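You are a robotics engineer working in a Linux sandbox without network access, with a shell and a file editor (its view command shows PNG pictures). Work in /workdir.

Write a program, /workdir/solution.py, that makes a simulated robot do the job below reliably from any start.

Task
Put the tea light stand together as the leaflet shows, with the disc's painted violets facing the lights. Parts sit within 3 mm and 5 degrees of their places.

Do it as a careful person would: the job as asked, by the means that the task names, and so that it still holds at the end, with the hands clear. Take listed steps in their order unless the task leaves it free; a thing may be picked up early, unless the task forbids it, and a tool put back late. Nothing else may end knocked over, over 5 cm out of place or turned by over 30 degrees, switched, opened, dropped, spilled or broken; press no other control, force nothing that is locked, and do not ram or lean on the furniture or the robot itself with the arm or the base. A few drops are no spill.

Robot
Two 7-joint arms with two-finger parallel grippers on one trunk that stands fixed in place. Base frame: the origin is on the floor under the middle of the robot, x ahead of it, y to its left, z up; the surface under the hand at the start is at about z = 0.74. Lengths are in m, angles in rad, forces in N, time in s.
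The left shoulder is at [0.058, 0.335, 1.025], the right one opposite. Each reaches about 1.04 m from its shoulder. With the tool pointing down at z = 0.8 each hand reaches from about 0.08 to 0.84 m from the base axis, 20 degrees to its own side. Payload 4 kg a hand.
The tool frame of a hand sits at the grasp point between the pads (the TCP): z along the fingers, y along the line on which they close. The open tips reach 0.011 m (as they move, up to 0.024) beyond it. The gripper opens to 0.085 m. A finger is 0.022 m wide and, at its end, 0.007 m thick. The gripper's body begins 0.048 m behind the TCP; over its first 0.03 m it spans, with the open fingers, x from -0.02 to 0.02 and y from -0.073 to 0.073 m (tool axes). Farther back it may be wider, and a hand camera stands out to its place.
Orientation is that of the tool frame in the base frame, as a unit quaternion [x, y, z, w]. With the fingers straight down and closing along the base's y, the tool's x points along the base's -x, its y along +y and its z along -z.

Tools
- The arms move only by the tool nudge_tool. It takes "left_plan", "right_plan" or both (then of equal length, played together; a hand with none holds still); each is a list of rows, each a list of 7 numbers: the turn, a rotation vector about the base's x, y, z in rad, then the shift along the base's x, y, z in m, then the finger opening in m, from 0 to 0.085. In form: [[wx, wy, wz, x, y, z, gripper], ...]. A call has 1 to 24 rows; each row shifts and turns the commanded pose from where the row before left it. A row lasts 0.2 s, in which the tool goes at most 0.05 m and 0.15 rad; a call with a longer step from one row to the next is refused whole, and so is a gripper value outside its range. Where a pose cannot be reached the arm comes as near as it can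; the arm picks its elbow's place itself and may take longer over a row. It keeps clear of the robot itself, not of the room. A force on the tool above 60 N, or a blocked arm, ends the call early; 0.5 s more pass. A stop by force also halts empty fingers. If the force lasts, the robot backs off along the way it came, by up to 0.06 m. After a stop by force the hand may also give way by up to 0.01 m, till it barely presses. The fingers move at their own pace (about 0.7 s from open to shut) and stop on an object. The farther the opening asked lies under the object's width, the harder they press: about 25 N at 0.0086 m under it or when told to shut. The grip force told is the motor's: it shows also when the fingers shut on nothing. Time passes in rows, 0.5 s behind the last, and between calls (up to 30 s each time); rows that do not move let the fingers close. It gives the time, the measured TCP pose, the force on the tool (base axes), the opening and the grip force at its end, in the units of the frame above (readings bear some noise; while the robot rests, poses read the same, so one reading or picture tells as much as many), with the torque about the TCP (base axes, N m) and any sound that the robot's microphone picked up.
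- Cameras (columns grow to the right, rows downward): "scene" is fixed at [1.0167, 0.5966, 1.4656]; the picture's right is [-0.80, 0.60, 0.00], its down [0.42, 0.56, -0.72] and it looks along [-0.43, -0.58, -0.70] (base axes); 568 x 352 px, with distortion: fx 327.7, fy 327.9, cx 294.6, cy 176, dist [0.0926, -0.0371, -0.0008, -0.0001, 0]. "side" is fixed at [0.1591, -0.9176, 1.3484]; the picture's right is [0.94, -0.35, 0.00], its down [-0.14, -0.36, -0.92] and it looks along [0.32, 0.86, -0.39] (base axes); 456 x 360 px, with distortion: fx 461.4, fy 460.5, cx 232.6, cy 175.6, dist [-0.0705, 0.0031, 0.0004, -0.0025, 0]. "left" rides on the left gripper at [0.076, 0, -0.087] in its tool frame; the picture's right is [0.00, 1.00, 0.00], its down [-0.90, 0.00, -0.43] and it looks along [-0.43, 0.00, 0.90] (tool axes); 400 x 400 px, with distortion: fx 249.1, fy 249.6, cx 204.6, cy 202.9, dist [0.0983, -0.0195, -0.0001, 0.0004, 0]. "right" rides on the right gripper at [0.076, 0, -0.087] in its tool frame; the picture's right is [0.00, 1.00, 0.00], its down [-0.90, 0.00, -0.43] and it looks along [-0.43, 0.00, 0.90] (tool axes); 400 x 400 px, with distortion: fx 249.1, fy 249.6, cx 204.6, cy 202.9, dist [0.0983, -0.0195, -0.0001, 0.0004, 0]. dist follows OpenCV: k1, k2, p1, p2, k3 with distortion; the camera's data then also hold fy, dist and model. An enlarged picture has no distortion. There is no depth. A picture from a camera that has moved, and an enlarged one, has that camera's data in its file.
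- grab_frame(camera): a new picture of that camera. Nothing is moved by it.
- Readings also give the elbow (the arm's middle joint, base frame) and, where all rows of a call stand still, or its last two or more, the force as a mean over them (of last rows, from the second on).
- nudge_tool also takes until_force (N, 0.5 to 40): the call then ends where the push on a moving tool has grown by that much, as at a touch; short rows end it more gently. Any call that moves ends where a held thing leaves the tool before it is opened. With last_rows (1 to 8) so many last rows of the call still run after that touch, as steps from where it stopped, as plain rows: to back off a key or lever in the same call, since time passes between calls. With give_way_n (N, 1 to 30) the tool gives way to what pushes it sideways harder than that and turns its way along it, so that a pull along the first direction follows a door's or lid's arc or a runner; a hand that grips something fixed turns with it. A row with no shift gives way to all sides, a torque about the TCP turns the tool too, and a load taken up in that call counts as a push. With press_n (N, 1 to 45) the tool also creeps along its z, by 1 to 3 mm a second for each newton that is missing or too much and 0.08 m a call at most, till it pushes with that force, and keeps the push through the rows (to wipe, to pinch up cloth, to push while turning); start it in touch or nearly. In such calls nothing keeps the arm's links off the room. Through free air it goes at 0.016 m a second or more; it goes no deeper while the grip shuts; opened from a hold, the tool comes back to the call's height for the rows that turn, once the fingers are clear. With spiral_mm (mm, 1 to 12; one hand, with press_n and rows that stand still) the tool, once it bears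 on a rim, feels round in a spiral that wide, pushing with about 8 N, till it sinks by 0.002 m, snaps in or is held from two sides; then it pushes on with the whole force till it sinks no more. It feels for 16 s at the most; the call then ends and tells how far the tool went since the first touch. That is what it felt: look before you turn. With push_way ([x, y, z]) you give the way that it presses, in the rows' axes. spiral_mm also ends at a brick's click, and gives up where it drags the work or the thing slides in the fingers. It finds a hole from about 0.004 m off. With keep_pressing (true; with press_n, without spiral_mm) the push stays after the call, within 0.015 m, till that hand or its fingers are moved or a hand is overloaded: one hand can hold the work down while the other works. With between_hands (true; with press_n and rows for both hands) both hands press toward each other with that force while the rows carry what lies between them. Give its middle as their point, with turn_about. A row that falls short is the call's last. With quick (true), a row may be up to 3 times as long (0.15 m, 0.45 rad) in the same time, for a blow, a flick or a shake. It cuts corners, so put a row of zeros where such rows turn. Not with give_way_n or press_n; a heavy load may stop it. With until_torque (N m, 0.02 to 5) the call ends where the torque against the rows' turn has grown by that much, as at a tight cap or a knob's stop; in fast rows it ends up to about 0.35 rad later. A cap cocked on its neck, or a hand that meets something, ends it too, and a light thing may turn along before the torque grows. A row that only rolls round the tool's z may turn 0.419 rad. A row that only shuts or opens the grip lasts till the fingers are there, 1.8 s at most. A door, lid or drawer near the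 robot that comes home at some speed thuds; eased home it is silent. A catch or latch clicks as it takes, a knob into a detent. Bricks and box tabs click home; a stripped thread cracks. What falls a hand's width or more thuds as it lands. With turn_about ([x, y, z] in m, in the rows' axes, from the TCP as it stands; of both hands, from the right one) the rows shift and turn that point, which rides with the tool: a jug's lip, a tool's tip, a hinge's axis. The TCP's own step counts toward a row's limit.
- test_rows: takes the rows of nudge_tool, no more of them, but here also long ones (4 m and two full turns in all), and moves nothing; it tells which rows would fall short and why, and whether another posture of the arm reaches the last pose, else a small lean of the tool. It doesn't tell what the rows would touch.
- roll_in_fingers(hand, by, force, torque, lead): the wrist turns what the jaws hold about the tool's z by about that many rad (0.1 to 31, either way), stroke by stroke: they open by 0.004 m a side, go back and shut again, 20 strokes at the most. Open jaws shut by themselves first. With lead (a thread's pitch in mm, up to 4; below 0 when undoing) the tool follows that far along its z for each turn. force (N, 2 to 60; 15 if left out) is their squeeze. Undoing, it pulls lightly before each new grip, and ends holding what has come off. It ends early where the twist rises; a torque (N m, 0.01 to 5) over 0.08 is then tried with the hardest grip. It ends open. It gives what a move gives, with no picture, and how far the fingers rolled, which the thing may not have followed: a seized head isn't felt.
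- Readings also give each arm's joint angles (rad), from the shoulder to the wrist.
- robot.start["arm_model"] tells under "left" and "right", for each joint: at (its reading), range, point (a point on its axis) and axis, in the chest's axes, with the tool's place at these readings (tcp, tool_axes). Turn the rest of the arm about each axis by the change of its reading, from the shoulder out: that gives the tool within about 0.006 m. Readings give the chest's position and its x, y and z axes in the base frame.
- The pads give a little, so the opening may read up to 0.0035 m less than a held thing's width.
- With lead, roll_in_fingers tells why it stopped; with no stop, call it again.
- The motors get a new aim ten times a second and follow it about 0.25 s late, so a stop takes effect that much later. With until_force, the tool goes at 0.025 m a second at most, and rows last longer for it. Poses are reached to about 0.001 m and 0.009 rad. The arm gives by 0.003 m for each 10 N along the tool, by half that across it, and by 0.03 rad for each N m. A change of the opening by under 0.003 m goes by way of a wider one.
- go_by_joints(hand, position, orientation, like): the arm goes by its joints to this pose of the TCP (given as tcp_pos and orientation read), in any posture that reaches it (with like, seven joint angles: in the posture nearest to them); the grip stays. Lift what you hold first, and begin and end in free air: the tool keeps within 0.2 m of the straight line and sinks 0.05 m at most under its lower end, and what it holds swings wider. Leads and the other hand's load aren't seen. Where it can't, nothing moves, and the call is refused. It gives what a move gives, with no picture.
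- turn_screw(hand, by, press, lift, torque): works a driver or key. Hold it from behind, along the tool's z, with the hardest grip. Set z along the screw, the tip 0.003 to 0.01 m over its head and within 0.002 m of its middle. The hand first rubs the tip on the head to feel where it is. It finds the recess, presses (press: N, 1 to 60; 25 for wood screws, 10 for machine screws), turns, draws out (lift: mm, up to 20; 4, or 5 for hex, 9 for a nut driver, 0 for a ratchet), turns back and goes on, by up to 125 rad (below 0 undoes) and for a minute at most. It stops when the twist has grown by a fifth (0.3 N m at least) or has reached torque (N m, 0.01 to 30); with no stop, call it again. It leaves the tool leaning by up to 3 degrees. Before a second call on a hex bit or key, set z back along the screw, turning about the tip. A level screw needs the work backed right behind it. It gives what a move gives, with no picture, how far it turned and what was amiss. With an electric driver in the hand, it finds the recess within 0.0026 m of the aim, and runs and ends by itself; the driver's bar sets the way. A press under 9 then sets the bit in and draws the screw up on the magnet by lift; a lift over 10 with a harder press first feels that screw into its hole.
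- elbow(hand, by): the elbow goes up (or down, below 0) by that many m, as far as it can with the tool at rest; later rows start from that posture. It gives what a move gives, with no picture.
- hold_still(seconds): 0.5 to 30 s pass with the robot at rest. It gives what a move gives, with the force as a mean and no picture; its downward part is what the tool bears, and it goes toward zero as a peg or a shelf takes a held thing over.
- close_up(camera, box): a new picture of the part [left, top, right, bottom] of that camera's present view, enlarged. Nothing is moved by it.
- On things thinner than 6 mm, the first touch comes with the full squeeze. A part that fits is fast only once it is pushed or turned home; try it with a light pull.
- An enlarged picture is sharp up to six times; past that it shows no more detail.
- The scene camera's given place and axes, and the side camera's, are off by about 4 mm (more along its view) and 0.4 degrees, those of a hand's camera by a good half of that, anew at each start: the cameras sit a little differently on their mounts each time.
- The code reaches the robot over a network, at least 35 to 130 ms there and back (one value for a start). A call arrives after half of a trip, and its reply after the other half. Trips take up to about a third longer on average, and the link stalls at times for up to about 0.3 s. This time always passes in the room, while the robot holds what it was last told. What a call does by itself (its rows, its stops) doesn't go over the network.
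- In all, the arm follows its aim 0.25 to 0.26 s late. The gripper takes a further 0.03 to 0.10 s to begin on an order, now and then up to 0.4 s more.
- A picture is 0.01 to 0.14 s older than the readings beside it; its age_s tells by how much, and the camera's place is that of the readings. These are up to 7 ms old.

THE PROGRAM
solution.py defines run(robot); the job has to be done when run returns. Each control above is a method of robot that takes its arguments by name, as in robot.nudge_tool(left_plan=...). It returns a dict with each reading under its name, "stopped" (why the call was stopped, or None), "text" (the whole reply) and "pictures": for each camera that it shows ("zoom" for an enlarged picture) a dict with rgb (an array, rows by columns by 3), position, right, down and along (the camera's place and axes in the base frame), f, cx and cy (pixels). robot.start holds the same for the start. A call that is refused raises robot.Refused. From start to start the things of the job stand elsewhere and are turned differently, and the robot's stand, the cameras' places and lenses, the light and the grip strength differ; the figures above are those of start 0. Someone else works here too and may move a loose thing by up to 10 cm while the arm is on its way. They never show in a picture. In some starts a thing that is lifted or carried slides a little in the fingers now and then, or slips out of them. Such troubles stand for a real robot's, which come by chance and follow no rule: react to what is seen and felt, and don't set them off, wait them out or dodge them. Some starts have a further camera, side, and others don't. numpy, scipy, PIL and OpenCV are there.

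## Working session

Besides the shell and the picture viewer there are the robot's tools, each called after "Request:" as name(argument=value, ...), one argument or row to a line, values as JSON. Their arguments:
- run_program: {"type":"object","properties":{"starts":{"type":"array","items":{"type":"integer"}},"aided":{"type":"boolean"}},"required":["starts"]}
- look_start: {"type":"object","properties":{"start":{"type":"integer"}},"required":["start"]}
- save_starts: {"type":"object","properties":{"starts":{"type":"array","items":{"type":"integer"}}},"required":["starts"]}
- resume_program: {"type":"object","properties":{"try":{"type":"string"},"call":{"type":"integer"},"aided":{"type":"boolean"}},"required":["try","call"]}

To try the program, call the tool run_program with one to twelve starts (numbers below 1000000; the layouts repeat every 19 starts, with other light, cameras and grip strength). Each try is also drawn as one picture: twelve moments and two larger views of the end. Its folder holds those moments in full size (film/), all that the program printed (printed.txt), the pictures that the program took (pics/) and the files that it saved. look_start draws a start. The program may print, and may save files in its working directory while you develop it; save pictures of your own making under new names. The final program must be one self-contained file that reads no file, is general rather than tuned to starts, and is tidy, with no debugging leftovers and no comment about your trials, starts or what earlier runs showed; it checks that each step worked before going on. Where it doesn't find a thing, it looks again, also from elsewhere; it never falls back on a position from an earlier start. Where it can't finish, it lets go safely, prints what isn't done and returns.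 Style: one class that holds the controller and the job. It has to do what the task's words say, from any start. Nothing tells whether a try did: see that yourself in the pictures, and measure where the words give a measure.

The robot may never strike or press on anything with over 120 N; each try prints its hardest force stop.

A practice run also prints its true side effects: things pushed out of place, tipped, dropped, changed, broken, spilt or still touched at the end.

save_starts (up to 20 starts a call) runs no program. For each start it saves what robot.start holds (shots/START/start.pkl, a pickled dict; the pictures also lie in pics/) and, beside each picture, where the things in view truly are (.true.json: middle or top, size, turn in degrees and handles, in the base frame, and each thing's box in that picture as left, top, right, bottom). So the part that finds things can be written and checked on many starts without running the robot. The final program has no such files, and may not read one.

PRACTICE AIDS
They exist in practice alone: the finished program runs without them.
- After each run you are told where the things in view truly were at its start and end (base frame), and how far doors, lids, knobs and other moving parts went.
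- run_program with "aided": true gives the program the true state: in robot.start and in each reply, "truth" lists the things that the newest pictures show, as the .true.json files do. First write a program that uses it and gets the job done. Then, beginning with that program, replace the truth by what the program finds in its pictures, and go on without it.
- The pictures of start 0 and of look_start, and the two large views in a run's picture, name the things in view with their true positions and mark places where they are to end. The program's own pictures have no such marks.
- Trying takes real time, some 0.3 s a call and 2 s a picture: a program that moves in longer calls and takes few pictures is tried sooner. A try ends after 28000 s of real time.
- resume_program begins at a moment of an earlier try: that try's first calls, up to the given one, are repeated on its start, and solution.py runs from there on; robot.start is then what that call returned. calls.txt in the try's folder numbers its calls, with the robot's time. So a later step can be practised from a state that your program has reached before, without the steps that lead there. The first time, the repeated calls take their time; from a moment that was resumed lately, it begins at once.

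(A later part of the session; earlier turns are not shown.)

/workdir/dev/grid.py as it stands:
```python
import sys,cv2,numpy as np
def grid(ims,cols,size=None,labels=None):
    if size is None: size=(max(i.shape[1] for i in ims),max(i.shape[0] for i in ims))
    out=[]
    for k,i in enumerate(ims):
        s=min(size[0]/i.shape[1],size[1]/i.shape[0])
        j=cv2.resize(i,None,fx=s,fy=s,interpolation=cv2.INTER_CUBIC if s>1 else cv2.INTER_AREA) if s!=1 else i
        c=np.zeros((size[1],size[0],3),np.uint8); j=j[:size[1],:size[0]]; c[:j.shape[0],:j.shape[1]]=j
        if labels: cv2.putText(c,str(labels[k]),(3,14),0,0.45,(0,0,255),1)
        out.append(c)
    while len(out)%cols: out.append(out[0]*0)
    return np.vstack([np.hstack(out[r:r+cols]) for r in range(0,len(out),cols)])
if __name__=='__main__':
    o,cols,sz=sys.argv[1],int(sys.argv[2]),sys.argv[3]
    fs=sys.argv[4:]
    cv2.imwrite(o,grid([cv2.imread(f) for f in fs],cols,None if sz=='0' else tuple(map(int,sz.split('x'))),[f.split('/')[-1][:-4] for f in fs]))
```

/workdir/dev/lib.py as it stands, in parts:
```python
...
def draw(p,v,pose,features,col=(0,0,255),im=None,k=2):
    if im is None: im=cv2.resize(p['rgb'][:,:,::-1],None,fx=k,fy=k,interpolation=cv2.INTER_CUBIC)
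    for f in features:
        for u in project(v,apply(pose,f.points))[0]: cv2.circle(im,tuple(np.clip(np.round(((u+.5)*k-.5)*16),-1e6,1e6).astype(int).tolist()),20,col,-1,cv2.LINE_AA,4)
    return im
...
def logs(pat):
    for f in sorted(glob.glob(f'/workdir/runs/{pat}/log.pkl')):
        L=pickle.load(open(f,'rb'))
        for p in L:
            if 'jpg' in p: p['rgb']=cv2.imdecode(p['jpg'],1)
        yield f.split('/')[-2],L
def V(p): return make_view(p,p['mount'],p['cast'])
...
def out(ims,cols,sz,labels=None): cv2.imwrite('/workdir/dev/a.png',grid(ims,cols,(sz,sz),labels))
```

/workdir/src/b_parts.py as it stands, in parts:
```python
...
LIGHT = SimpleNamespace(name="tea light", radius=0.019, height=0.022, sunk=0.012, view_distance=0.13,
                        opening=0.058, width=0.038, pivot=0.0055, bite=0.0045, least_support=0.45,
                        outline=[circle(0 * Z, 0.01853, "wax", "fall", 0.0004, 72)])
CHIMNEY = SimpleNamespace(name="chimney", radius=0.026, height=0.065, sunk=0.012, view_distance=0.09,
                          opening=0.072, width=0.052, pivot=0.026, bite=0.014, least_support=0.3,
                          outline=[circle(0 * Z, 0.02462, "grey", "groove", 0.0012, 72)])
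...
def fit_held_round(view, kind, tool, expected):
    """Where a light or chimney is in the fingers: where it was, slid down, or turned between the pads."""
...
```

```bash
cd /workdir && ls runs/015_start190 && for s in 190 194 200; do echo == $s; grep -v travel runs/015_start$s/trace.txt | grep -B9 '!!' | cut -c1-290 | head -40; done
```

```text
calls.txt
film
film.png
log.pkl
pics
printed.txt
solution.py
trace.txt
== 190
 180.4 # 61 r    take_hold  tea light <[ 649.6 -158.   766.9] y-0.0 t[17.5 -0. ]> <[ 649.6 -156.1  779.9] y89.9 t[-0.9  0. ]>
 185.9 # 62 r      creep  (<[ 649.6 -155.8  800.6] y89.9 t[-0.9  0. ]> <[ 649.6 -156.1  779.9] y89.9 t[-0.9  0. ]>) 0.0050 4 -> False <[ 649.2 -155.9  779.5] y89.7 t[-0.8 -0.2]> w 0.0584 F [-0.3, 0.4, -0.4] in  TRUE light [0.65, -0.155, 0.756] t17
 187.3 # 63 r      grip  0.0000 -> None <[ 649.5 -155.9  779.5] y89.6 t[-0.9  0. ]> w 0.0381 F [-0.4, 0.5, -0.3] in  TRUE light [0.65, -0.155, 0.756] t18
 187.3 # 63 r    take_hold -> None <[ 649.5 -155.9  779.5] y89.6 t[-0.9  0. ]> w 0.0381 F [-0.4, 0.5, -0.3] in <[-1.7 -0.  13.1] y89.9 t[ 0.  18.3]> TRUE light [0.65, -0.155, 0.756] t18
 188.9 # 64 r    fit_held_round v tea light <[ 649.7 -156.6  809.6] y89.6 t[-1.  0.]> <[ 649.6 -158.5  796.6] y-0.2 t[17.4 -0.1]> -> (<[ 649.9 -159.1  797.3] y-0.2 t[17.4  0.1]> 1.0000) 0.0s
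 188.9 # 64 r    measure_load  -> None <[ 649.7 -156.6  809.6] y89.6 t[-1.  0.]> w 0.0381 F [0.5, 0.1, -0.7] in <[-2.3  0.3 12.3] y89.8 t[ 0.2 18.3]> TRUE light [0.65, -0.156, 0.786] t18
 188.9 # 64 r  deliver 
 188.9 # 64 r    insert  tea light<[ 56. -20.  10.] y0.0 t[0. 0.]>
 188.9 # 64 r      hover  <[604.1 146.9 780.8] y-139.6 t[ 0. -0.]>
 192.1 # 64 r        !! hover RuntimeError('the tea light slipped out of the fingers')
 192.1 # 64 r      !! insert RuntimeError('the tea light slipped out of the fingers')
 192.1 # 64 r    !! deliver RuntimeError('the tea light slipped out of the fingers')
== 194
 277.2 # 86 l      fit_held_round v chimney <[650.4 179.8 835.3] y-42.6 t[-0.1 -0.2]> <[653.4 177.6 857.3] y33.7 t[ 0.1 -0.1]> -> (<[653.  177.5 857.1] y33.7 t[ 0.1 -0. ]> 0.5818) 0.1s
 277.2 # 86 l      measure_load  -> None <[650.4 179.8 835.3] y-42.6 t[-0.1 -0.2]> w 0.0509 F [0.0, -0.5, -0.8] in <[  3.6  -0.2 -21.7] y-76.3 t[-0.  -0.2]> TRUE imney [0.65, 0.18, 0.822] t1
 280.0 # 86 l      creep  (<[647.7 179.1 834.3] y-42.5 t[-0.2 -0.2]> <[647.7 179.1 824.3] y-42.5 t[-0.2 -0.2]> <[647.7 179.1 818.3] y-42.5 t[-0.2 -0.2]>) 0.0050 4 -> False <[647.6 179.4 817.5] y-42.6 t[-0.1 -0.2]> w 0.0509 F [0.3, -1.1, -0.9] in <[  3.6  -0.2 -21.7] y-76.3 t[-0.  -0.2]> TR
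 281.9 # 86 l      creep  (<[647.7 179.1 796.3] y-42.5 t[-0.2 -0.2]>) 0.0013 4 -> True <[648.1 179.3 814.8] y-42.6 t[-0.1 -0.2]> w 0.0509 F [0.6, 0.8, -0.4] in <[  3.6  -0.2 -21.7] y-76.3 t[-0.  -0.2]> TRUE imney [0.648, 0.179, 0.802] t1
 281.9 # 87 l      fit_held_round v chimney <[648.  179.3 815.2] y-42.6 t[-0.1 -0.2]> <[650.7 177.  836.9] y33.7 t[0.1 0. ]> -> (<[650.7 177.2 836.9] y33.7 t[0.2 0. ]> 0.5091) 0.1s
 281.9 # 87 l      measure_load  -> None <[648.  179.3 815.2] y-42.6 t[-0.1 -0.2]> w 0.0509 F [0.6, 0.8, -0.4] in <[  3.5  -0.4 -21.7] y-76.3 t[ 0.  -0.3]> TRUE imney [0.648, 0.179, 0.802] t1
 281.9 # 87 l      lower  <[650.4 176.9 824.1] y33.8 t[0. 0.]> -> 0.0128 <[648.  179.3 815.2] y-42.6 t[-0.1 -0.2]> w 0.0509 F [0.6, 0.8, -0.4] in <[  3.5  -0.4 -21.7] y-76.3 t[ 0.  -0.3]> TRUE imney [0.648, 0.179, 0.802] t1
 283.4 # 88 l      fit_held_round v chimney <[647.1 179.8 835. ] y-42.6 t[-0.1 -0.2]> <[649.8 177.8 856.6] y33.8 t[ 0.2 -0. ]> -> (<[649.6 177.6 856.7] y33.8 t[0.2 0. ]> 0.5636) 0.1s
 283.4 # 88 l      measure_load  -> None <[647.1 179.8 835. ] y-42.6 t[-0.1 -0.2]> w 0.0509 F [0.0, -0.1, 0.4] in <[  3.5  -0.1 -21.7] y-76.3 t[ 0.  -0.3]> TRUE imney [0.647, 0.18, 0.822] t1
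 283.4 # 88 l      !! insert RuntimeError("the chimney doesn't go in")
 283.4 # 88 l    !! deliver RuntimeError("the chimney doesn't go in")
== 200
 201.6 # 70 l      fit_held_round v tea light <[660.9 196.4 818.5] y-71.5 t[-0.5  0.1]> <[661.6 194.1 808.4] y-73.2 t[0.1 0.2]> -> (<[661.6 194.  808.4] y-73.2 t[0.2 0.2]> 0.9808) 0.0s
 201.6 # 70 l      measure_load  -> None <[660.9 196.4 818.5] y-71.5 t[-0.5  0.1]> w 0.0375 F [-1.0, -0.4, -0.7] in <[ 2.4  0.1 10.1] y1.7 t[ 0.2 -0.7]> TRUE light [0.66, 0.196, 0.794] t4
 204.3 # 70 l      creep  (<[662.5 196.4 822. ] y-71.5 t[-0.7 -0.1]> <[662.5 196.4 812. ] y-71.5 t[-0.7 -0.1]> <[662.5 196.4 806. ] y-71.5 t[-0.7 -0.1]>) 0.0050 4 -> False <[662.6 196.4 805.7] y-71.5 t[-0.5 -0.3]> w 0.0375 F [-0.7, 0.8, -0.8] in <[ 2.4  0.1 10.1] y1.7 t[ 0.2 -0.7]> TRUE li
 206.7 # 70 l      creep  (<[662.5 196.4 784. ] y-71.5 t[-0.7 -0.1]>) 0.0013 4 -> True <[662.4 196.5 798.6] y-71.5 t[-0.8 -0. ]> w 0.0375 F [0.1, -0.4, -0.5] in <[ 2.4  0.1 10.1] y1.7 t[ 0.2 -0.7]> TRUE light [0.661, 0.196, 0.773] t4
 206.7 # 71 l      fit_held_round v tea light <[662.4 196.4 798.3] y-71.5 t[-0.7 -0.1]> <[663.1 194.  788.2] y-73.2 t[ 0. -0.]> -> (<[663.1 194.1 788.1] y-73.2 t[ 0.1 -0. ]> 1.0000) 0.0s
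 206.7 # 71 l      measure_load  -> None <[662.4 196.4 798.3] y-71.5 t[-0.7 -0.1]> w 0.0375 F [0.1, -0.4, -0.5] in <[ 2.3  0.1 10.2] y1.7 t[ 0.2 -0.8]> TRUE light [0.661, 0.196, 0.773] t4
 206.7 # 71 l      lower  <[663.2 194.  779.9] y-73.2 t[-0. -0.]> -> 0.0082 <[662.4 196.4 798.3] y-71.5 t[-0.7 -0.1]> w 0.0375 F [0.1, -0.4, -0.5] in <[ 2.3  0.1 10.2] y1.7 t[ 0.2 -0.8]> TRUE light [0.661, 0.196, 0.773] t4
 208.1 # 72 l      fit_held_round v tea light <[662.2 196.6 817.8] y-71.5 t[-0.7 -0.1]> <[662.9 194.3 807.6] y-73.2 t[ 0.1 -0. ]> -> (<[662.8 194.3 807.5] y-73.2 t[0.1 0. ]> 1.0000) 0.0s
 208.1 # 72 l      measure_load  -> None <[662.2 196.6 817.8] y-71.5 t[-0.7 -0.1]> w 0.0375 F [0.2, 1.2, 0.0] in <[ 2.2  0.1 10.2] y1.7 t[ 0.2 -0.9]> TRUE light [0.661, 0.196, 0.793] t4
 208.1 # 72 l      !! insert RuntimeError("the tea light doesn't go in")
 208.1 # 72 l    !! deliver RuntimeError("the tea light doesn't go in")
```

View /workdir/runs/015_start203/film.png

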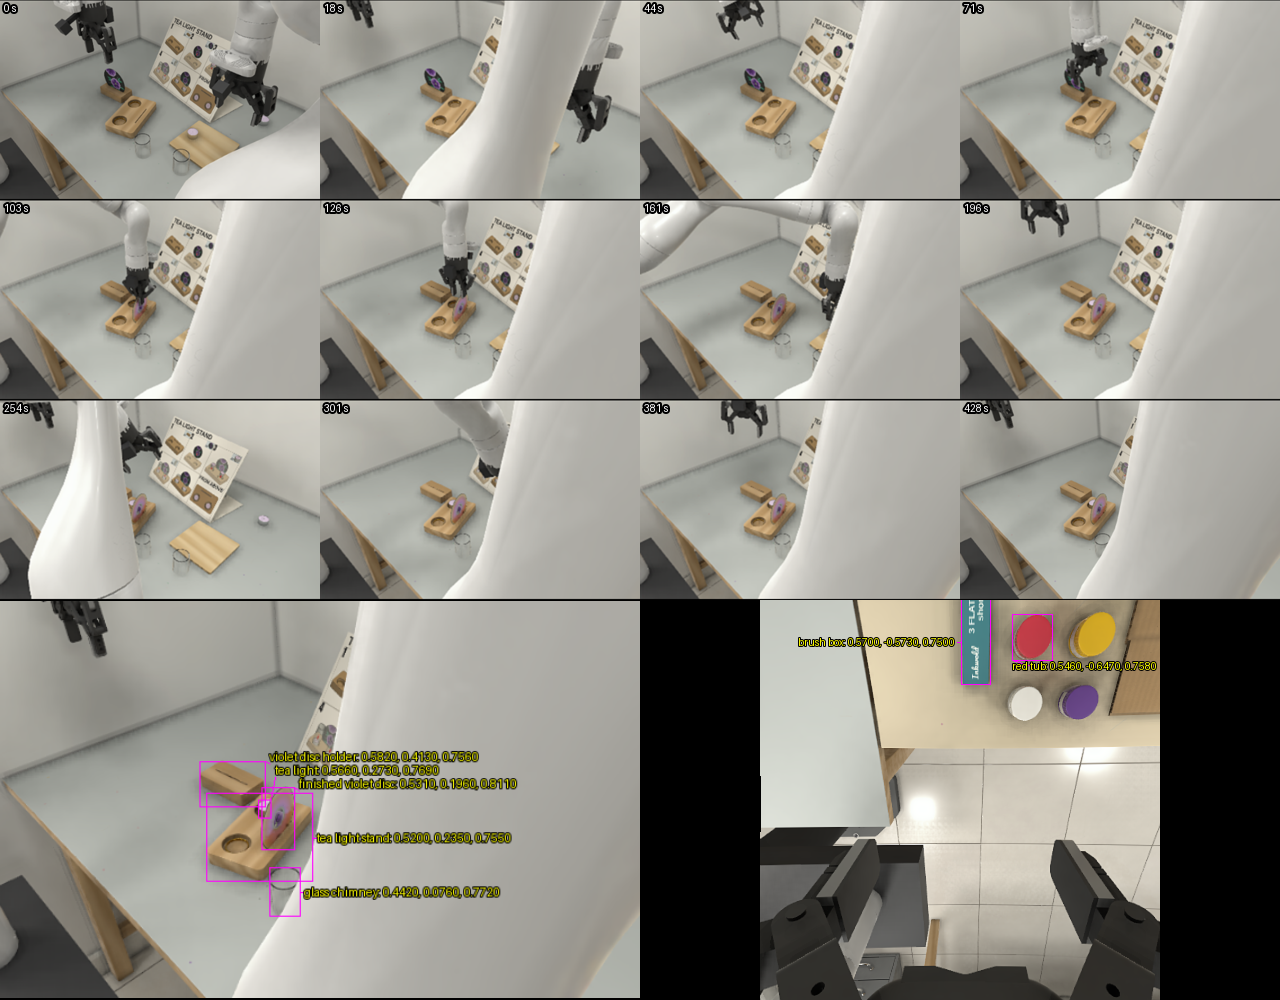

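```bash
cd /workdir && grep -n -E "fit_mount|fit_stand|measure_round|lower|measure_load|!!" runs/015_start200/trace.txt | sed -n 1,40p | cut -c1-260
```

```text
5:  20.9 #  8 r    fit_mount (v v) -> (<[-1.8 -0.1 -1.3] y-0.1 t[-0.1 -0.2]> 0.8750) 0.1s
13:  39.9 # 22 l    fit_mount (v v) -> (<[ 2.  -1.8 -0.9] y-0.1 t[-0.  0.]> 0.9286) 0.1s
17:  48.3 # 28 l    fit_stand (v v v v v v) <[603.9 211.  770. ] y3.1 t[0. 0.]> -> (<[604.9 211.2 770.3] y2.5 t[ 0. -0.]> [0.55, 0.52, 0.29, 0.66, 0.49, 0.4, 0.23, 0.29]) 0.2s
18:  48.3 # 28 l    fit_stand (v v v v v v) <[606.1 171.  770. ] y-176.9 t[0. 0.]> -> (<[606.6 171.4 770.6] y-177.5 t[-0. -0.]> arr(10,)) 0.3s
29:  69.3 # 30 l    fit_stand_and_aim (v v) <[606.6 171.4 770.6] y-177.5 t[-0. -0.]> 0.0040 -> (<[607.1 171.5 769.8] y-177.5 t[-0. -0.]> <[ 0.3  0.1 -0. ] y-0.0 t[ 0.  -0.2]> 0.9286) 0.3s
38:  87.4 # 34 l    measure_load  -> None <[670.5 401.8 867.3] y87.9 t[ 0.1 -2.5]> w 0.0013 F [0.8, 0.6, 0.3] in <[-0.3  0.  26.3] y180.0 t[-0.  0.]> TRUE  disc [0.671, 0.401, 0.841] t92
43:  91.7 # 36 l        measure_load  -> None <[608.4 131.5 893.4] y2.9 t[-0.  -0.1]> w 0.0013 F [-0.1, 0.3, -1.0] in <[-0.3  0.  26.1] y180.0 t[-0.  0.]> TRUE  disc [0.607, 0.13, 0.867] t90
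45:  91.7 # 37 l      fit_stand (v) <[607.1 171.5 769.8] y-177.5 t[-0. -0.]> -> (<[607.  171.8 769.8] y-177.5 t[-0. -0.]> [0.93]) 0.2s
48: 100.4 # 39 l      measure_load  -> None <[609.1 130.8 837.7] y2.5 t[ 0. -0.]> w 0.0013 F [0.3, -0.6, 0.6] in <[-0.6  0.  26.4] y180.0 t[-0.  0.]> TRUE  disc [0.608, 0.13, 0.811] t90
49: 100.4 # 39 l      lower  <[608.8 131.6 810.8] y-177.5 t[-0. -0.]> -> 0.0005 <[609.1 130.8 837.7] y2.5 t[ 0. -0.]> w 0.0013 F [0.3, -0.6, 0.6] in <[-0.6  0.  26.4] y180.0 t[-0.  0.]> TRUE  disc [0.608, 0.13, 0.811] t90
57: 112.8 # 43 l    fit_stand_and_aim (v v) <[607.1 171.5 769.8] y-177.5 t[-0. -0.]> 0.0000 -> (<[606.9 171.6 769.7] y-177.5 t[-0. -0.]> <[-0. -0.  0.] y-0.0 t[-0.  0.]> 0.8825) 0.3s
64: 121.5 # 45 l    measure_round (v v) tea light <[614.7 -56.9 767.5] y0.2 t[ -2.9 -23.1]> -> <[616.4 -57.  767.2] y0.1 t[  0.9 -21.5]> 0.0s
71: 129.5 # 48 l    measure_load  -> None <[611.6 -57.1 809.1] y2.6 t[  0.9 -21.5]> w 0.0378 F [-0.2, -0.5, -0.9] in <[ 0.1 -0.1 13. ] y2.0 t[ 0. -0.]> TRUE light [0.62, -0.058, 0.786] t21
77: 134.5 # 49 l        measure_load  -> None <[550.5 189.8 842.7] y78.9 t[0.1 0.2]> w 0.0378 F [-0.4, 0.5, -0.2] in <[ 0.6 -0.1 14. ] y2.0 t[ 0.  -0.1]> TRUE light [0.549, 0.189, 0.816] t2
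79: 134.5 # 50 l      fit_stand (v) <[606.9 171.6 769.7] y-177.5 t[-0. -0.]> -> (<[607.1 171.1 769.7] y-177.5 t[-0. -0.]> [0.97]) 0.1s
83: 141.5 # 51 l      measure_load  -> None <[550.2 189.  796.2] y78.9 t[ 0.1 -0.3]> w 0.0378 F [-0.4, 0.5, 0.6] in <[ 0.6 -0.  14. ] y2.0 t[ 0.1 -0.1]> TRUE light [0.549, 0.188, 0.77] t2
84: 141.5 # 51 l      lower  <[550.2 188.9 779.7] y76.8 t[-0. -0.]> -> 0.0025 <[550.2 189.  796.2] y78.9 t[ 0.1 -0.3]> w 0.0378 F [-0.4, 0.5, 0.6] in <[ 0.6 -0.  14. ] y2.0 t[ 0.1 -0.1]> TRUE light [0.549, 0.188, 0.77] t2
91: 152.7 # 55 l    fit_stand_and_aim (v v) <[606.9 171.6 769.7] y-177.5 t[-0. -0.]> 0.0000 -> (<[607.2 171.4 769.9] y-177.5 t[-0. -0.]> <[-0.  0. -0.] y0.0 t[0. 0.]> 0.8899) 0.3s
92: 152.7 # 55 l    measure_round (v v) tea light <[550.1 189.2 779.7] y-177.5 t[-0. -0.]> -> <[550.3 188.3 780.2] y0.0 t[-0.  0.]> 0.1s
98: 161.4 # 57 l    measure_round (v v) tea light <[611.8  24.9 767.9] y1.0 t[  0.1 -23.9]> -> <[613.2  25.2 767.1] y1.0 t[  1.1 -21.4]> 0.0s
105: 169.4 # 60 l    measure_load  -> None <[608.5  24.7 809.2] y2.6 t[  0.9 -21.7]> w 0.0375 F [0.6, 0.2, -0.1] in <[2.5 0.  9.8] y1.7 t[ 0.  -0.1]> TRUE light [0.616, 0.024, 0.786] t17
111: 173.4 # 61 l        measure_load  -> None <[661.9 197.1 839.5] y-71.4 t[-0.1 -0.1]> w 0.0375 F [0.6, 0.4, -0.6] in <[2.7 0.1 9.6] y1.7 t[ 0.  -0.2]> TRUE light [0.661, 0.197, 0.815] t4
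113: 173.4 # 62 l      fit_stand (v) <[607.2 171.4 769.9] y-177.5 t[-0. -0.]> -> (<[606.7 171.6 769.9] y-177.5 t[-0. -0.]> [0.83]) 0.1s
117: 179.4 # 63 l      measure_load  -> None <[661.4 196.4 798. ] y-71.4 t[-0.1 -0.1]> w 0.0375 F [-0.6, -0.7, 0.6] in <[2.5 0.  9.9] y1.7 t[ 0.1 -0.2]> TRUE light [0.66, 0.196, 0.773] t4
118: 179.4 # 63 l      lower  <[662.  193.9 779.9] y-73.2 t[-0. -0.]> -> 0.0082 <[661.4 196.4 798. ] y-71.4 t[-0.1 -0.1]> w 0.0375 F [-0.6, -0.7, 0.6] in <[2.5 0.  9.9] y1.7 t[ 0.1 -0.2]> TRUE light [0.66, 0.196, 0.773] t4
120: 180.9 # 64 l      measure_load  -> None <[661.4 195.5 818. ] y-71.4 t[-0.1 -0.1]> w 0.0375 F [0.5, 0.0, 0.4] in <[2.6 0.1 9.7] y1.7 t[ 0.1 -0.3]> TRUE light [0.66, 0.196, 0.793] t4
124: 186.4 # 65 l      measure_load  -> None <[661.1 195.9 798.1] y-71.4 t[-0.1 -0. ]> w 0.0375 F [-0.4, 0.4, 1.7] in <[ 2.5  0.  10. ] y1.7 t[ 0.1 -0.4]> TRUE light [0.66, 0.196, 0.773] t4
125: 186.4 # 65 l      lower  <[662.  192.7 779.9] y-73.2 t[-0. -0.]> -> 0.0082 <[661.1 195.9 798.1] y-71.4 t[-0.1 -0. ]> w 0.0375 F [-0.4, 0.4, 1.7] in <[ 2.5  0.  10. ] y1.7 t[ 0.1 -0.4]> TRUE light [0.66, 0.196, 0.773] t4
127: 187.8 # 66 l      measure_load  -> None <[661.2 196.2 817.7] y-71.4 t[-0.1 -0.1]> w 0.0375 F [-0.3, 0.9, 0.6] in <[2.5 0.1 9.9] y1.7 t[ 0.1 -0.4]> TRUE light [0.66, 0.196, 0.793] t4
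131: 193.3 # 67 l      measure_load  -> None <[661.7 197.3 798.4] y-71.5 t[-0.5  0.2]> w 0.0375 F [-0.2, 0.3, 0.3] in <[ 2.3  0.  10.1] y1.7 t[ 0.1 -0.5]> TRUE light [0.66, 0.197, 0.774] t4
132: 193.3 # 67 l      lower  <[661.9 195.1 779.9] y-73.2 t[-0. -0.]> -> 0.0084 <[661.7 197.3 798.4] y-71.5 t[-0.5  0.2]> w 0.0375 F [-0.2, 0.3, 0.3] in <[ 2.3  0.  10.1] y1.7 t[ 0.1 -0.5]> TRUE light [0.66, 0.197, 0.774] t4
134: 194.8 # 68 l      measure_load  -> None <[661.  197.3 818.7] y-71.5 t[-0.5  0.2]> w 0.0375 F [0.4, -0.4, -0.6] in <[ 2.4  0.1 10. ] y1.7 t[ 0.2 -0.6]> TRUE light [0.66, 0.197, 0.794] t4
138: 200.2 # 69 l      measure_load  -> None <[660.3 196.3 798.5] y-71.5 t[-0.7 -0.3]> w 0.0375 F [-0.1, 1.0, 1.0] in <[ 2.3  0.1 10.1] y1.7 t[ 0.2 -0.7]> TRUE light [0.659, 0.196, 0.774] t4
139: 200.2 # 69 l      lower  <[660.8 193.9 779.9] y-73.2 t[-0. -0.]> -> 0.0084 <[660.3 196.3 798.5] y-71.5 t[-0.7 -0.3]> w 0.0375 F [-0.1, 1.0, 1.0] in <[ 2.3  0.1 10.1] y1.7 t[ 0.2 -0.7]> TRUE light [0.659, 0.196, 0.774] t4
141: 201.6 # 70 l      measure_load  -> None <[660.9 196.4 818.5] y-71.5 t[-0.5  0.1]> w 0.0375 F [-1.0, -0.4, -0.7] in <[ 2.4  0.1 10.1] y1.7 t[ 0.2 -0.7]> TRUE light [0.66, 0.196, 0.794] t4
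145: 206.7 # 71 l      measure_load  -> None <[662.4 196.4 798.3] y-71.5 t[-0.7 -0.1]> w 0.0375 F [0.1, -0.4, -0.5] in <[ 2.3  0.1 10.2] y1.7 t[ 0.2 -0.8]> TRUE light [0.661, 0.196, 0.773] t4
146: 206.7 # 71 l      lower  <[663.2 194.  779.9] y-73.2 t[-0. -0.]> -> 0.0082 <[662.4 196.4 798.3] y-71.5 t[-0.7 -0.1]> w 0.0375 F [0.1, -0.4, -0.5] in <[ 2.3  0.1 10.2] y1.7 t[ 0.2 -0.8]> TRUE light [0.661, 0.196, 0.773] t4
148: 208.1 # 72 l      measure_load  -> None <[662.2 196.6 817.8] y-71.5 t[-0.7 -0.1]> w 0.0375 F [0.2, 1.2, 0.0] in <[ 2.2  0.1 10.2] y1.7 t[ 0.2 -0.9]> TRUE light [0.661, 0.196, 0.793] t4
149: 208.1 # 72 l      !! insert RuntimeError("the tea light doesn't go in")
150: 208.1 # 72 l    !! deliver RuntimeError("the tea light doesn't go in")
```

```bash
cd /workdir && grep -n -E "fit_mount|fit_stand|measure_round|lower|!!" runs/015_start194/trace.txt | sed -n 1,44p | cut -c1-240
```

```text
5:  20.1 #  8 r    fit_mount (v v) -> (<[ 2.2  1.2 -4.7] y0.3 t[-0.1  0.1]> 0.8304) 0.1s
13:  38.8 # 22 l    fit_mount (v v) -> (<[-1.3 -1.7 -1. ] y0.1 t[0. 0.]> 0.9554) 0.1s
17:  47.1 # 28 l    fit_stand (v v v v v v) <[591.8 188.7 770. ] y9.3 t[0. 0.]> -> (<[592.4 188.2 769.4] y9.8 t[0. 0.]> [0.41, 0.67, 0.13, 0.87, 0.98, 0.63, 0.48, 0.74, 0.73]) 0.2s
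18:  47.1 # 28 l    fit_stand (v v v v v v) <[598.2 149.3 770. ] y-170.7 t[0. 0.]> -> (<[599.3 149.  768.8] y-170.1 t[-0.  0.]> [0.37, 0.51, 0.12, 0.7, 0.79, 0.46, 0.47, 0.12]) 0.2s
29:  68.2 # 30 l    fit_stand_and_aim (v v) <[592.4 188.2 769.4] y9.8 t[0. 0.]> 0.0040 -> (<[593.  188.1 770. ] y9.3 t[0. 0.]> <[ 0.2  0.  -0. ] y-0.0 t[ 0.  -0.1]> 0.9857) 0.3s
45:  96.2 # 37 l      fit_stand (v) <[593.  188.1 770. ] y9.3 t[0. 0.]> -> (<[593.1 187.5 770. ] y9.3 t[0. 0.]> [1.0]) 0.2s
49: 104.8 # 39 l      lower  <[586.6 227.3 811. ] y9.3 t[0. 0.]> -> 0.0003 <[586.6 227.7 839.1] y9.7 t[-0.1  0.1]> w 0.0013 F [0.2, -0.6, 0.1] in <[-0.1  0.  27.8] y-0.0 t[-0.  0.]> TRUE  disc [0.586, 0.228, 0.811] t90
57: 122.2 # 43 l    fit_stand_and_aim (v v) <[593.  188.1 770. ] y9.3 t[0. 0.]> 0.0000 -> (<[593.1 187.9 769.6] y9.3 t[0. 0.]> <[ 0. -0.  0.] y0.0 t[-0. -0.]> 0.9695) 0.4s
64: 131.8 # 45 l    measure_round (v v) tea light <[ 500.4 -195.2  768.5] y-1.5 t[  5.7 -29.3]> -> <[ 501.3 -195.9  767.8] y-1.6 t[  5.  -29.9]> 0.0s
79: 144.7 # 50 l      fit_stand (v) <[593.1 187.9 769.6] y9.3 t[0. 0.]> -> (<[592.7 187.1 769.6] y9.2 t[0. 0.]> [0.95]) 0.2s
84: 151.7 # 51 l      lower  <[651.4 176.8 779.6] y78.8 t[0. 0.]> -> 0.0012 <[651.1 176.2 793.3] y88.4 t[0.  0.3]> w 0.038 F [-0.8, 0.4, 0.4] in <[ 0.6 -0.1 12.6] y9.5 t[-0.1 -0. ]> TRUE light [0.65, 0.177, 0.769] t0
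91: 162.9 # 55 l    fit_stand_and_aim (v v) <[593.1 187.9 769.6] y9.3 t[0. 0.]> 0.0000 -> (<[593.  187.6 770.3] y9.3 t[0. 0.]> <[ 0.  0. -0.] y-0.0 t[ 0. -0.]> 0.9082) 0.3s
92: 162.9 # 55 l    measure_round (v v) tea light <[651.6 177.3 779.6] y9.3 t[0. 0.]> -> <[651.1 176.4 780.9] y0.0 t[ 0. -0.]> 0.1s
99: 176.9 # 57 r    fit_stand_and_aim (v v) <[593.  187.6 770.3] y9.3 t[0. 0.]> 0.0040 -> (<[591.2 187.7 771.1] y9.0 t[0. 0.]> <[-0.1 -0.4  0.1] y-0.0 t[-0.2  0.1]> 0.8192) 0.3s
102: 184.8 # 59 r    measure_round (v v) tea light <[ 676.4 -171.   767.4] y-0.1 t[-2.6  3.1]> -> <[ 674.1 -169.6  772.7] y0.0 t[0. 0.]> 0.1s
117: 197.5 # 64 r      fit_stand (v) <[591.2 187.7 771.1] y9.0 t[0. 0.]> -> (<[591.6 187.6 771.1] y9.0 t[0. 0.]> [0.8]) 0.1s
122: 204.8 # 65 r      lower  <[539.2 159.1 781.1] y18.8 t[0. 0.]> -> 0.0005 <[538.4 159.6 794.8] y101.7 t[-0.  -0.2]> w 0.0376 F [-0.8, -0.3, 0.2] in <[-0.5  0.1 13.2] y82.6 t[ 0.2 -0. ]> TRUE light [0.539, 0.159, 0.769] t1
129: 217.2 # 69 r    fit_stand_and_aim (v v) <[591.2 187.7 771.1] y9.0 t[0. 0.]> 0.0000 -> (<[591.  188.  771.4] y9.0 t[0. 0.]> <[-0.  0. -0.] y0.0 t[0. 0.]> 0.7016) 0.3s
130: 217.2 # 69 r    measure_round (v v) tea light <[539.  159.2 781.1] y9.0 t[0. 0.]> -> <[538.7 158.6 781.7] y0.0 t[-0. -0.]> 0.1s
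137: 230.9 # 71 l    fit_stand_and_aim (v v) <[591.  188.  771.4] y9.0 t[0. 0.]> 0.0000 -> (<[593.1 188.2 771.1] y9.3 t[0. 0.]> <[ 0.  0. -0.] y-0.0 t[ 0. -0.]> 0.7487) 0.3s
140: 238.5 # 73 l    measure_round (v v) chimney <[431.9 -48.  806.1] y0.0 t[1.1 0.2]> -> <[433.  -49.4 805.4] y-0.0 t[ 0. -0.]> 0.1s
155: 254.1 # 78 l      fit_stand (v) <[593.1 188.2 771.1] y9.3 t[0. 0.]> -> (<[593.1 187.4 771.1] y9.3 t[0. 0.]> [0.88]) 0.2s
160: 259.5 # 79 l      lower  <[651.6 177.1 824.1] y33.8 t[0. 0.]> -> 0.0162 <[648.8 180.4 815.3] y-42.5 t[ 0.1 -0. ]> w 0.0509 F [1.2, 0.0, -0.1] in <[  4.7  -0.  -25. ] y-76.3 t[-0.  -0.1]> TRUE imney [0.648, 0.18, 0.802] t0
166: 263.1 # 81 l      lower  <[651.4 178.3 824.1] y33.8 t[0. 0.]> -> 0.0247 <[647.4 181.5 824.3] y-42.5 t[-0.3  0.2]> w 0.0509 F [0.2, 0.5, -0.6] in <[  4.2  -0.  -24.4] y-76.3 t[-0.1 -0.1]> TRUE imney [0.647, 0.181, 0.811] t0
173: 269.4 # 83 l      lower  <[651.8 175.9 824.1] y33.8 t[0. 0.]> -> 0.0170 <[648.7 179.7 815. ] y-42.5 t[ 0.  -0.1]> w 0.0509 F [0.4, 0.3, -0.5] in <[  6.7  -0.  -26. ] y-76.3 t[-0.1 -0.1]> TRUE imney [0.648, 0.179, 0.802] t2
180: 275.7 # 85 l      lower  <[652.8 177.3 824.1] y33.8 t[0. 0.]> -> 0.0130 <[650.3 179.8 815.1] y-42.6 t[-0.1 -0.1]> w 0.0509 F [-0.6, -0.9, 0.9] in <[  3.8  -0.5 -22. ] y-76.3 t[-0.  -0.2]> TRUE imney [0.65, 0.179, 0.802] t1
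187: 281.9 # 87 l      lower  <[650.4 176.9 824.1] y33.8 t[0. 0.]> -> 0.0128 <[648.  179.3 815.2] y-42.6 t[-0.1 -0.2]> w 0.0509 F [0.6, 0.8, -0.4] in <[  3.5  -0.4 -21.7] y-76.3 t[ 0.  -0.3]> TRUE imney [0.648, 0.179, 0.802] t1
190: 283.4 # 88 l      !! insert RuntimeError("the chimney doesn't go in")
191: 283.4 # 88 l    !! deliver RuntimeError("the chimney doesn't go in")
203: 294.1 # 90 l      lower  <[670.   60.  806.1] y30.0 t[0. 0.]> -> 0.0012 <[668.5  61.7 786. ] y-46.6 t[-0.5 -0.1]> w 0.0509 F [-0.9, 0.6, 0.9] in <[  3.2  -0.2 -21.3] y-76.3 t[ 0.  -0.5]> TRUE imney [0.668, 0.061, 0.773] t1
221: 332.8 #114 r    fit_stand (v v v v v v) <[591.4 187.7 771.1] y10.3 t[0. 0.]> -> (<[592.1 188.2 770. ] y9.4 t[-0.  0.]> [0.28, 0.65, 0.69, 0.51, 0.52, 0.45, 0.28]) 0.2s
222: 332.8 #114 r    fit_stand (v v v v v v) <[598.6 148.3 771.1] y-169.7 t[0. 0.]> -> (<[598.6 148.8 769.9] y-170.6 t[0. 0.]> arr(10,)) 0.2s
232: 352.1 #116 l    fit_stand_and_aim (v v) <[592.1 188.2 770. ] y9.4 t[-0.  0.]> 0.0000 -> (<[592.9 188.  770.5] y9.2 t[-0.  0.]> <[ 0.  0. -0.] y-0.0 t[ 0. -0.]> 0.7723) 0.3s
235: 359.1 #118 l    measure_round (v v) chimney <[667.3  62.4 805.3] y0.0 t[-0.  -0.3]> -> <[668.5  61.6 806. ] y-0.0 t[-0.  0.]> 0.0s
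250: 377.1 #123 l      fit_stand (v) <[592.9 188.  770.5] y9.2 t[-0.  0.]> -> (<[593.2 187.8 770.5] y9.2 t[ 0. -0.]> [0.75]) 0.2s
255: 384.6 #124 l      lower  <[651.5 177.2 823.5] y0.5 t[-0. -0.]> -> -0.0003 <[651.7 177.5 803.7] y89.3 t[-0.2  0.2]> w 0.0512 F [0.5, 0.0, 0.5] in <[  0.1  -0.2 -19.5] y88.7 t[-0.1 -0. ]> TRUE imney [0.65, 0.178, 0.791] t0
262: 395.1 #128 l    fit_stand_and_aim (v v) <[592.9 188.  770.5] y9.2 t[-0.  0.]> 0.0000 -> (<[593.1 187.8 770.3] y9.3 t[-0.  0.]> <[ 0. -0.  0.] y0.0 t[-0. -0.]> 0.8019) 0.4s
263: 395.1 #128 l    measure_round (v v) chimney <[651.4 177.3 823.5] y9.2 t[-0.  0.]> -> <[651.7 177.6 823.8] y-0.0 t[0. 0.]> 0.1s
269: 404.0 #130 l    measure_round (v v) chimney <[641.4 -85.5 814.6] y0.0 t[-0.3 -0.4]> -> <[642.2 -85.2 815.5] y0.0 t[ 0. -0.]> 0.1s
284: 419.4 #135 l      fit_stand (v) <[593.1 187.8 770.3] y9.3 t[-0.  0.]> -> (<[592.7 187.9 770.3] y9.3 t[-0.  0.]> [0.89]) 0.2s
289: 424.9 #136 l      lower  <[540.8 159.1 823.3] y90.5 t[-0.  0.]> -> 0.0114 <[541.4 159.  816.2] y53.3 t[ 7.3 -5.5]> w 0.0512 F [-1.0, -0.3, -0.2] in <[  4.   -0.2 -18.1] y-37.7 t[-0.1 -9.2]> TRUE imney [0.541, 0.16, 0.802] t0
296: 432.7 #138 l      lower  <[540.6 160.2 823.3] y90.5 t[-0.  0.]> -> 0.0006 <[540.2 160.8 805.4] y53.4 t[ 7.6 -5.8]> w 0.0512 F [-0.2, -0.7, -0.4] in <[  4.1  -0.3 -18.1] y-37.7 t[-0.2 -9.3]> TRUE imney [0.54, 0.162, 0.791] t0
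303: 443.4 #142 l    fit_stand_and_aim (v v) <[593.1 187.8 770.3] y9.3 t[-0.  0.]> 0.0000 -> (<[593.3 189.2 769.8] y8.8 t[-0.  0.]> <[ 0. -0.  0.] y0.0 t[-0. -0.]> 0.7812) 0.3s
304: 443.4 #142 l    measure_round (v v) chimney <[541.  159.  823.3] y9.3 t[-0.  0.]> -> <[541.2 161.5 823.3] y-0.0 t[0. 0.]> 0.0s
```

```bash
cd /workdir && cat > dev/t26.py <<'EOF'
exec(open('/workdir/dev/lib.py').read())
ims=[];lab=[]
for pat,idx in [('015_start194',[75,76,78,132,133,135]),('015_start200',[47,59])]:
    n,L=next(logs(pat))
    for i in idx:
        p=L[i]; v=V(p); kind=LIGHT if p['load'][0]=='tea light' else CHIMNEY
        exp=p['tool']@p['load'][1]
        seen,s=fit_held_round(v,kind,p['tool'],exp)
        im=draw(p,v,exp,kind.outline,(0,255,0),k=1); im=draw(p,v,seen,kind.outline,im=im,k=1)
        ims.append(im); lab.append(f"{n[-3:]} {i} {s:.2f}"); print(p['rgb'].shape)
out(ims,4,480,lab)
EOF
python3 dev/t26.py
```

```text
(400, 400, 3)
(400, 400, 3)
(400, 400, 3)
(400, 400, 3)
(400, 400, 3)
(400, 400, 3)
(400, 400, 3)
(400, 400, 3)
```

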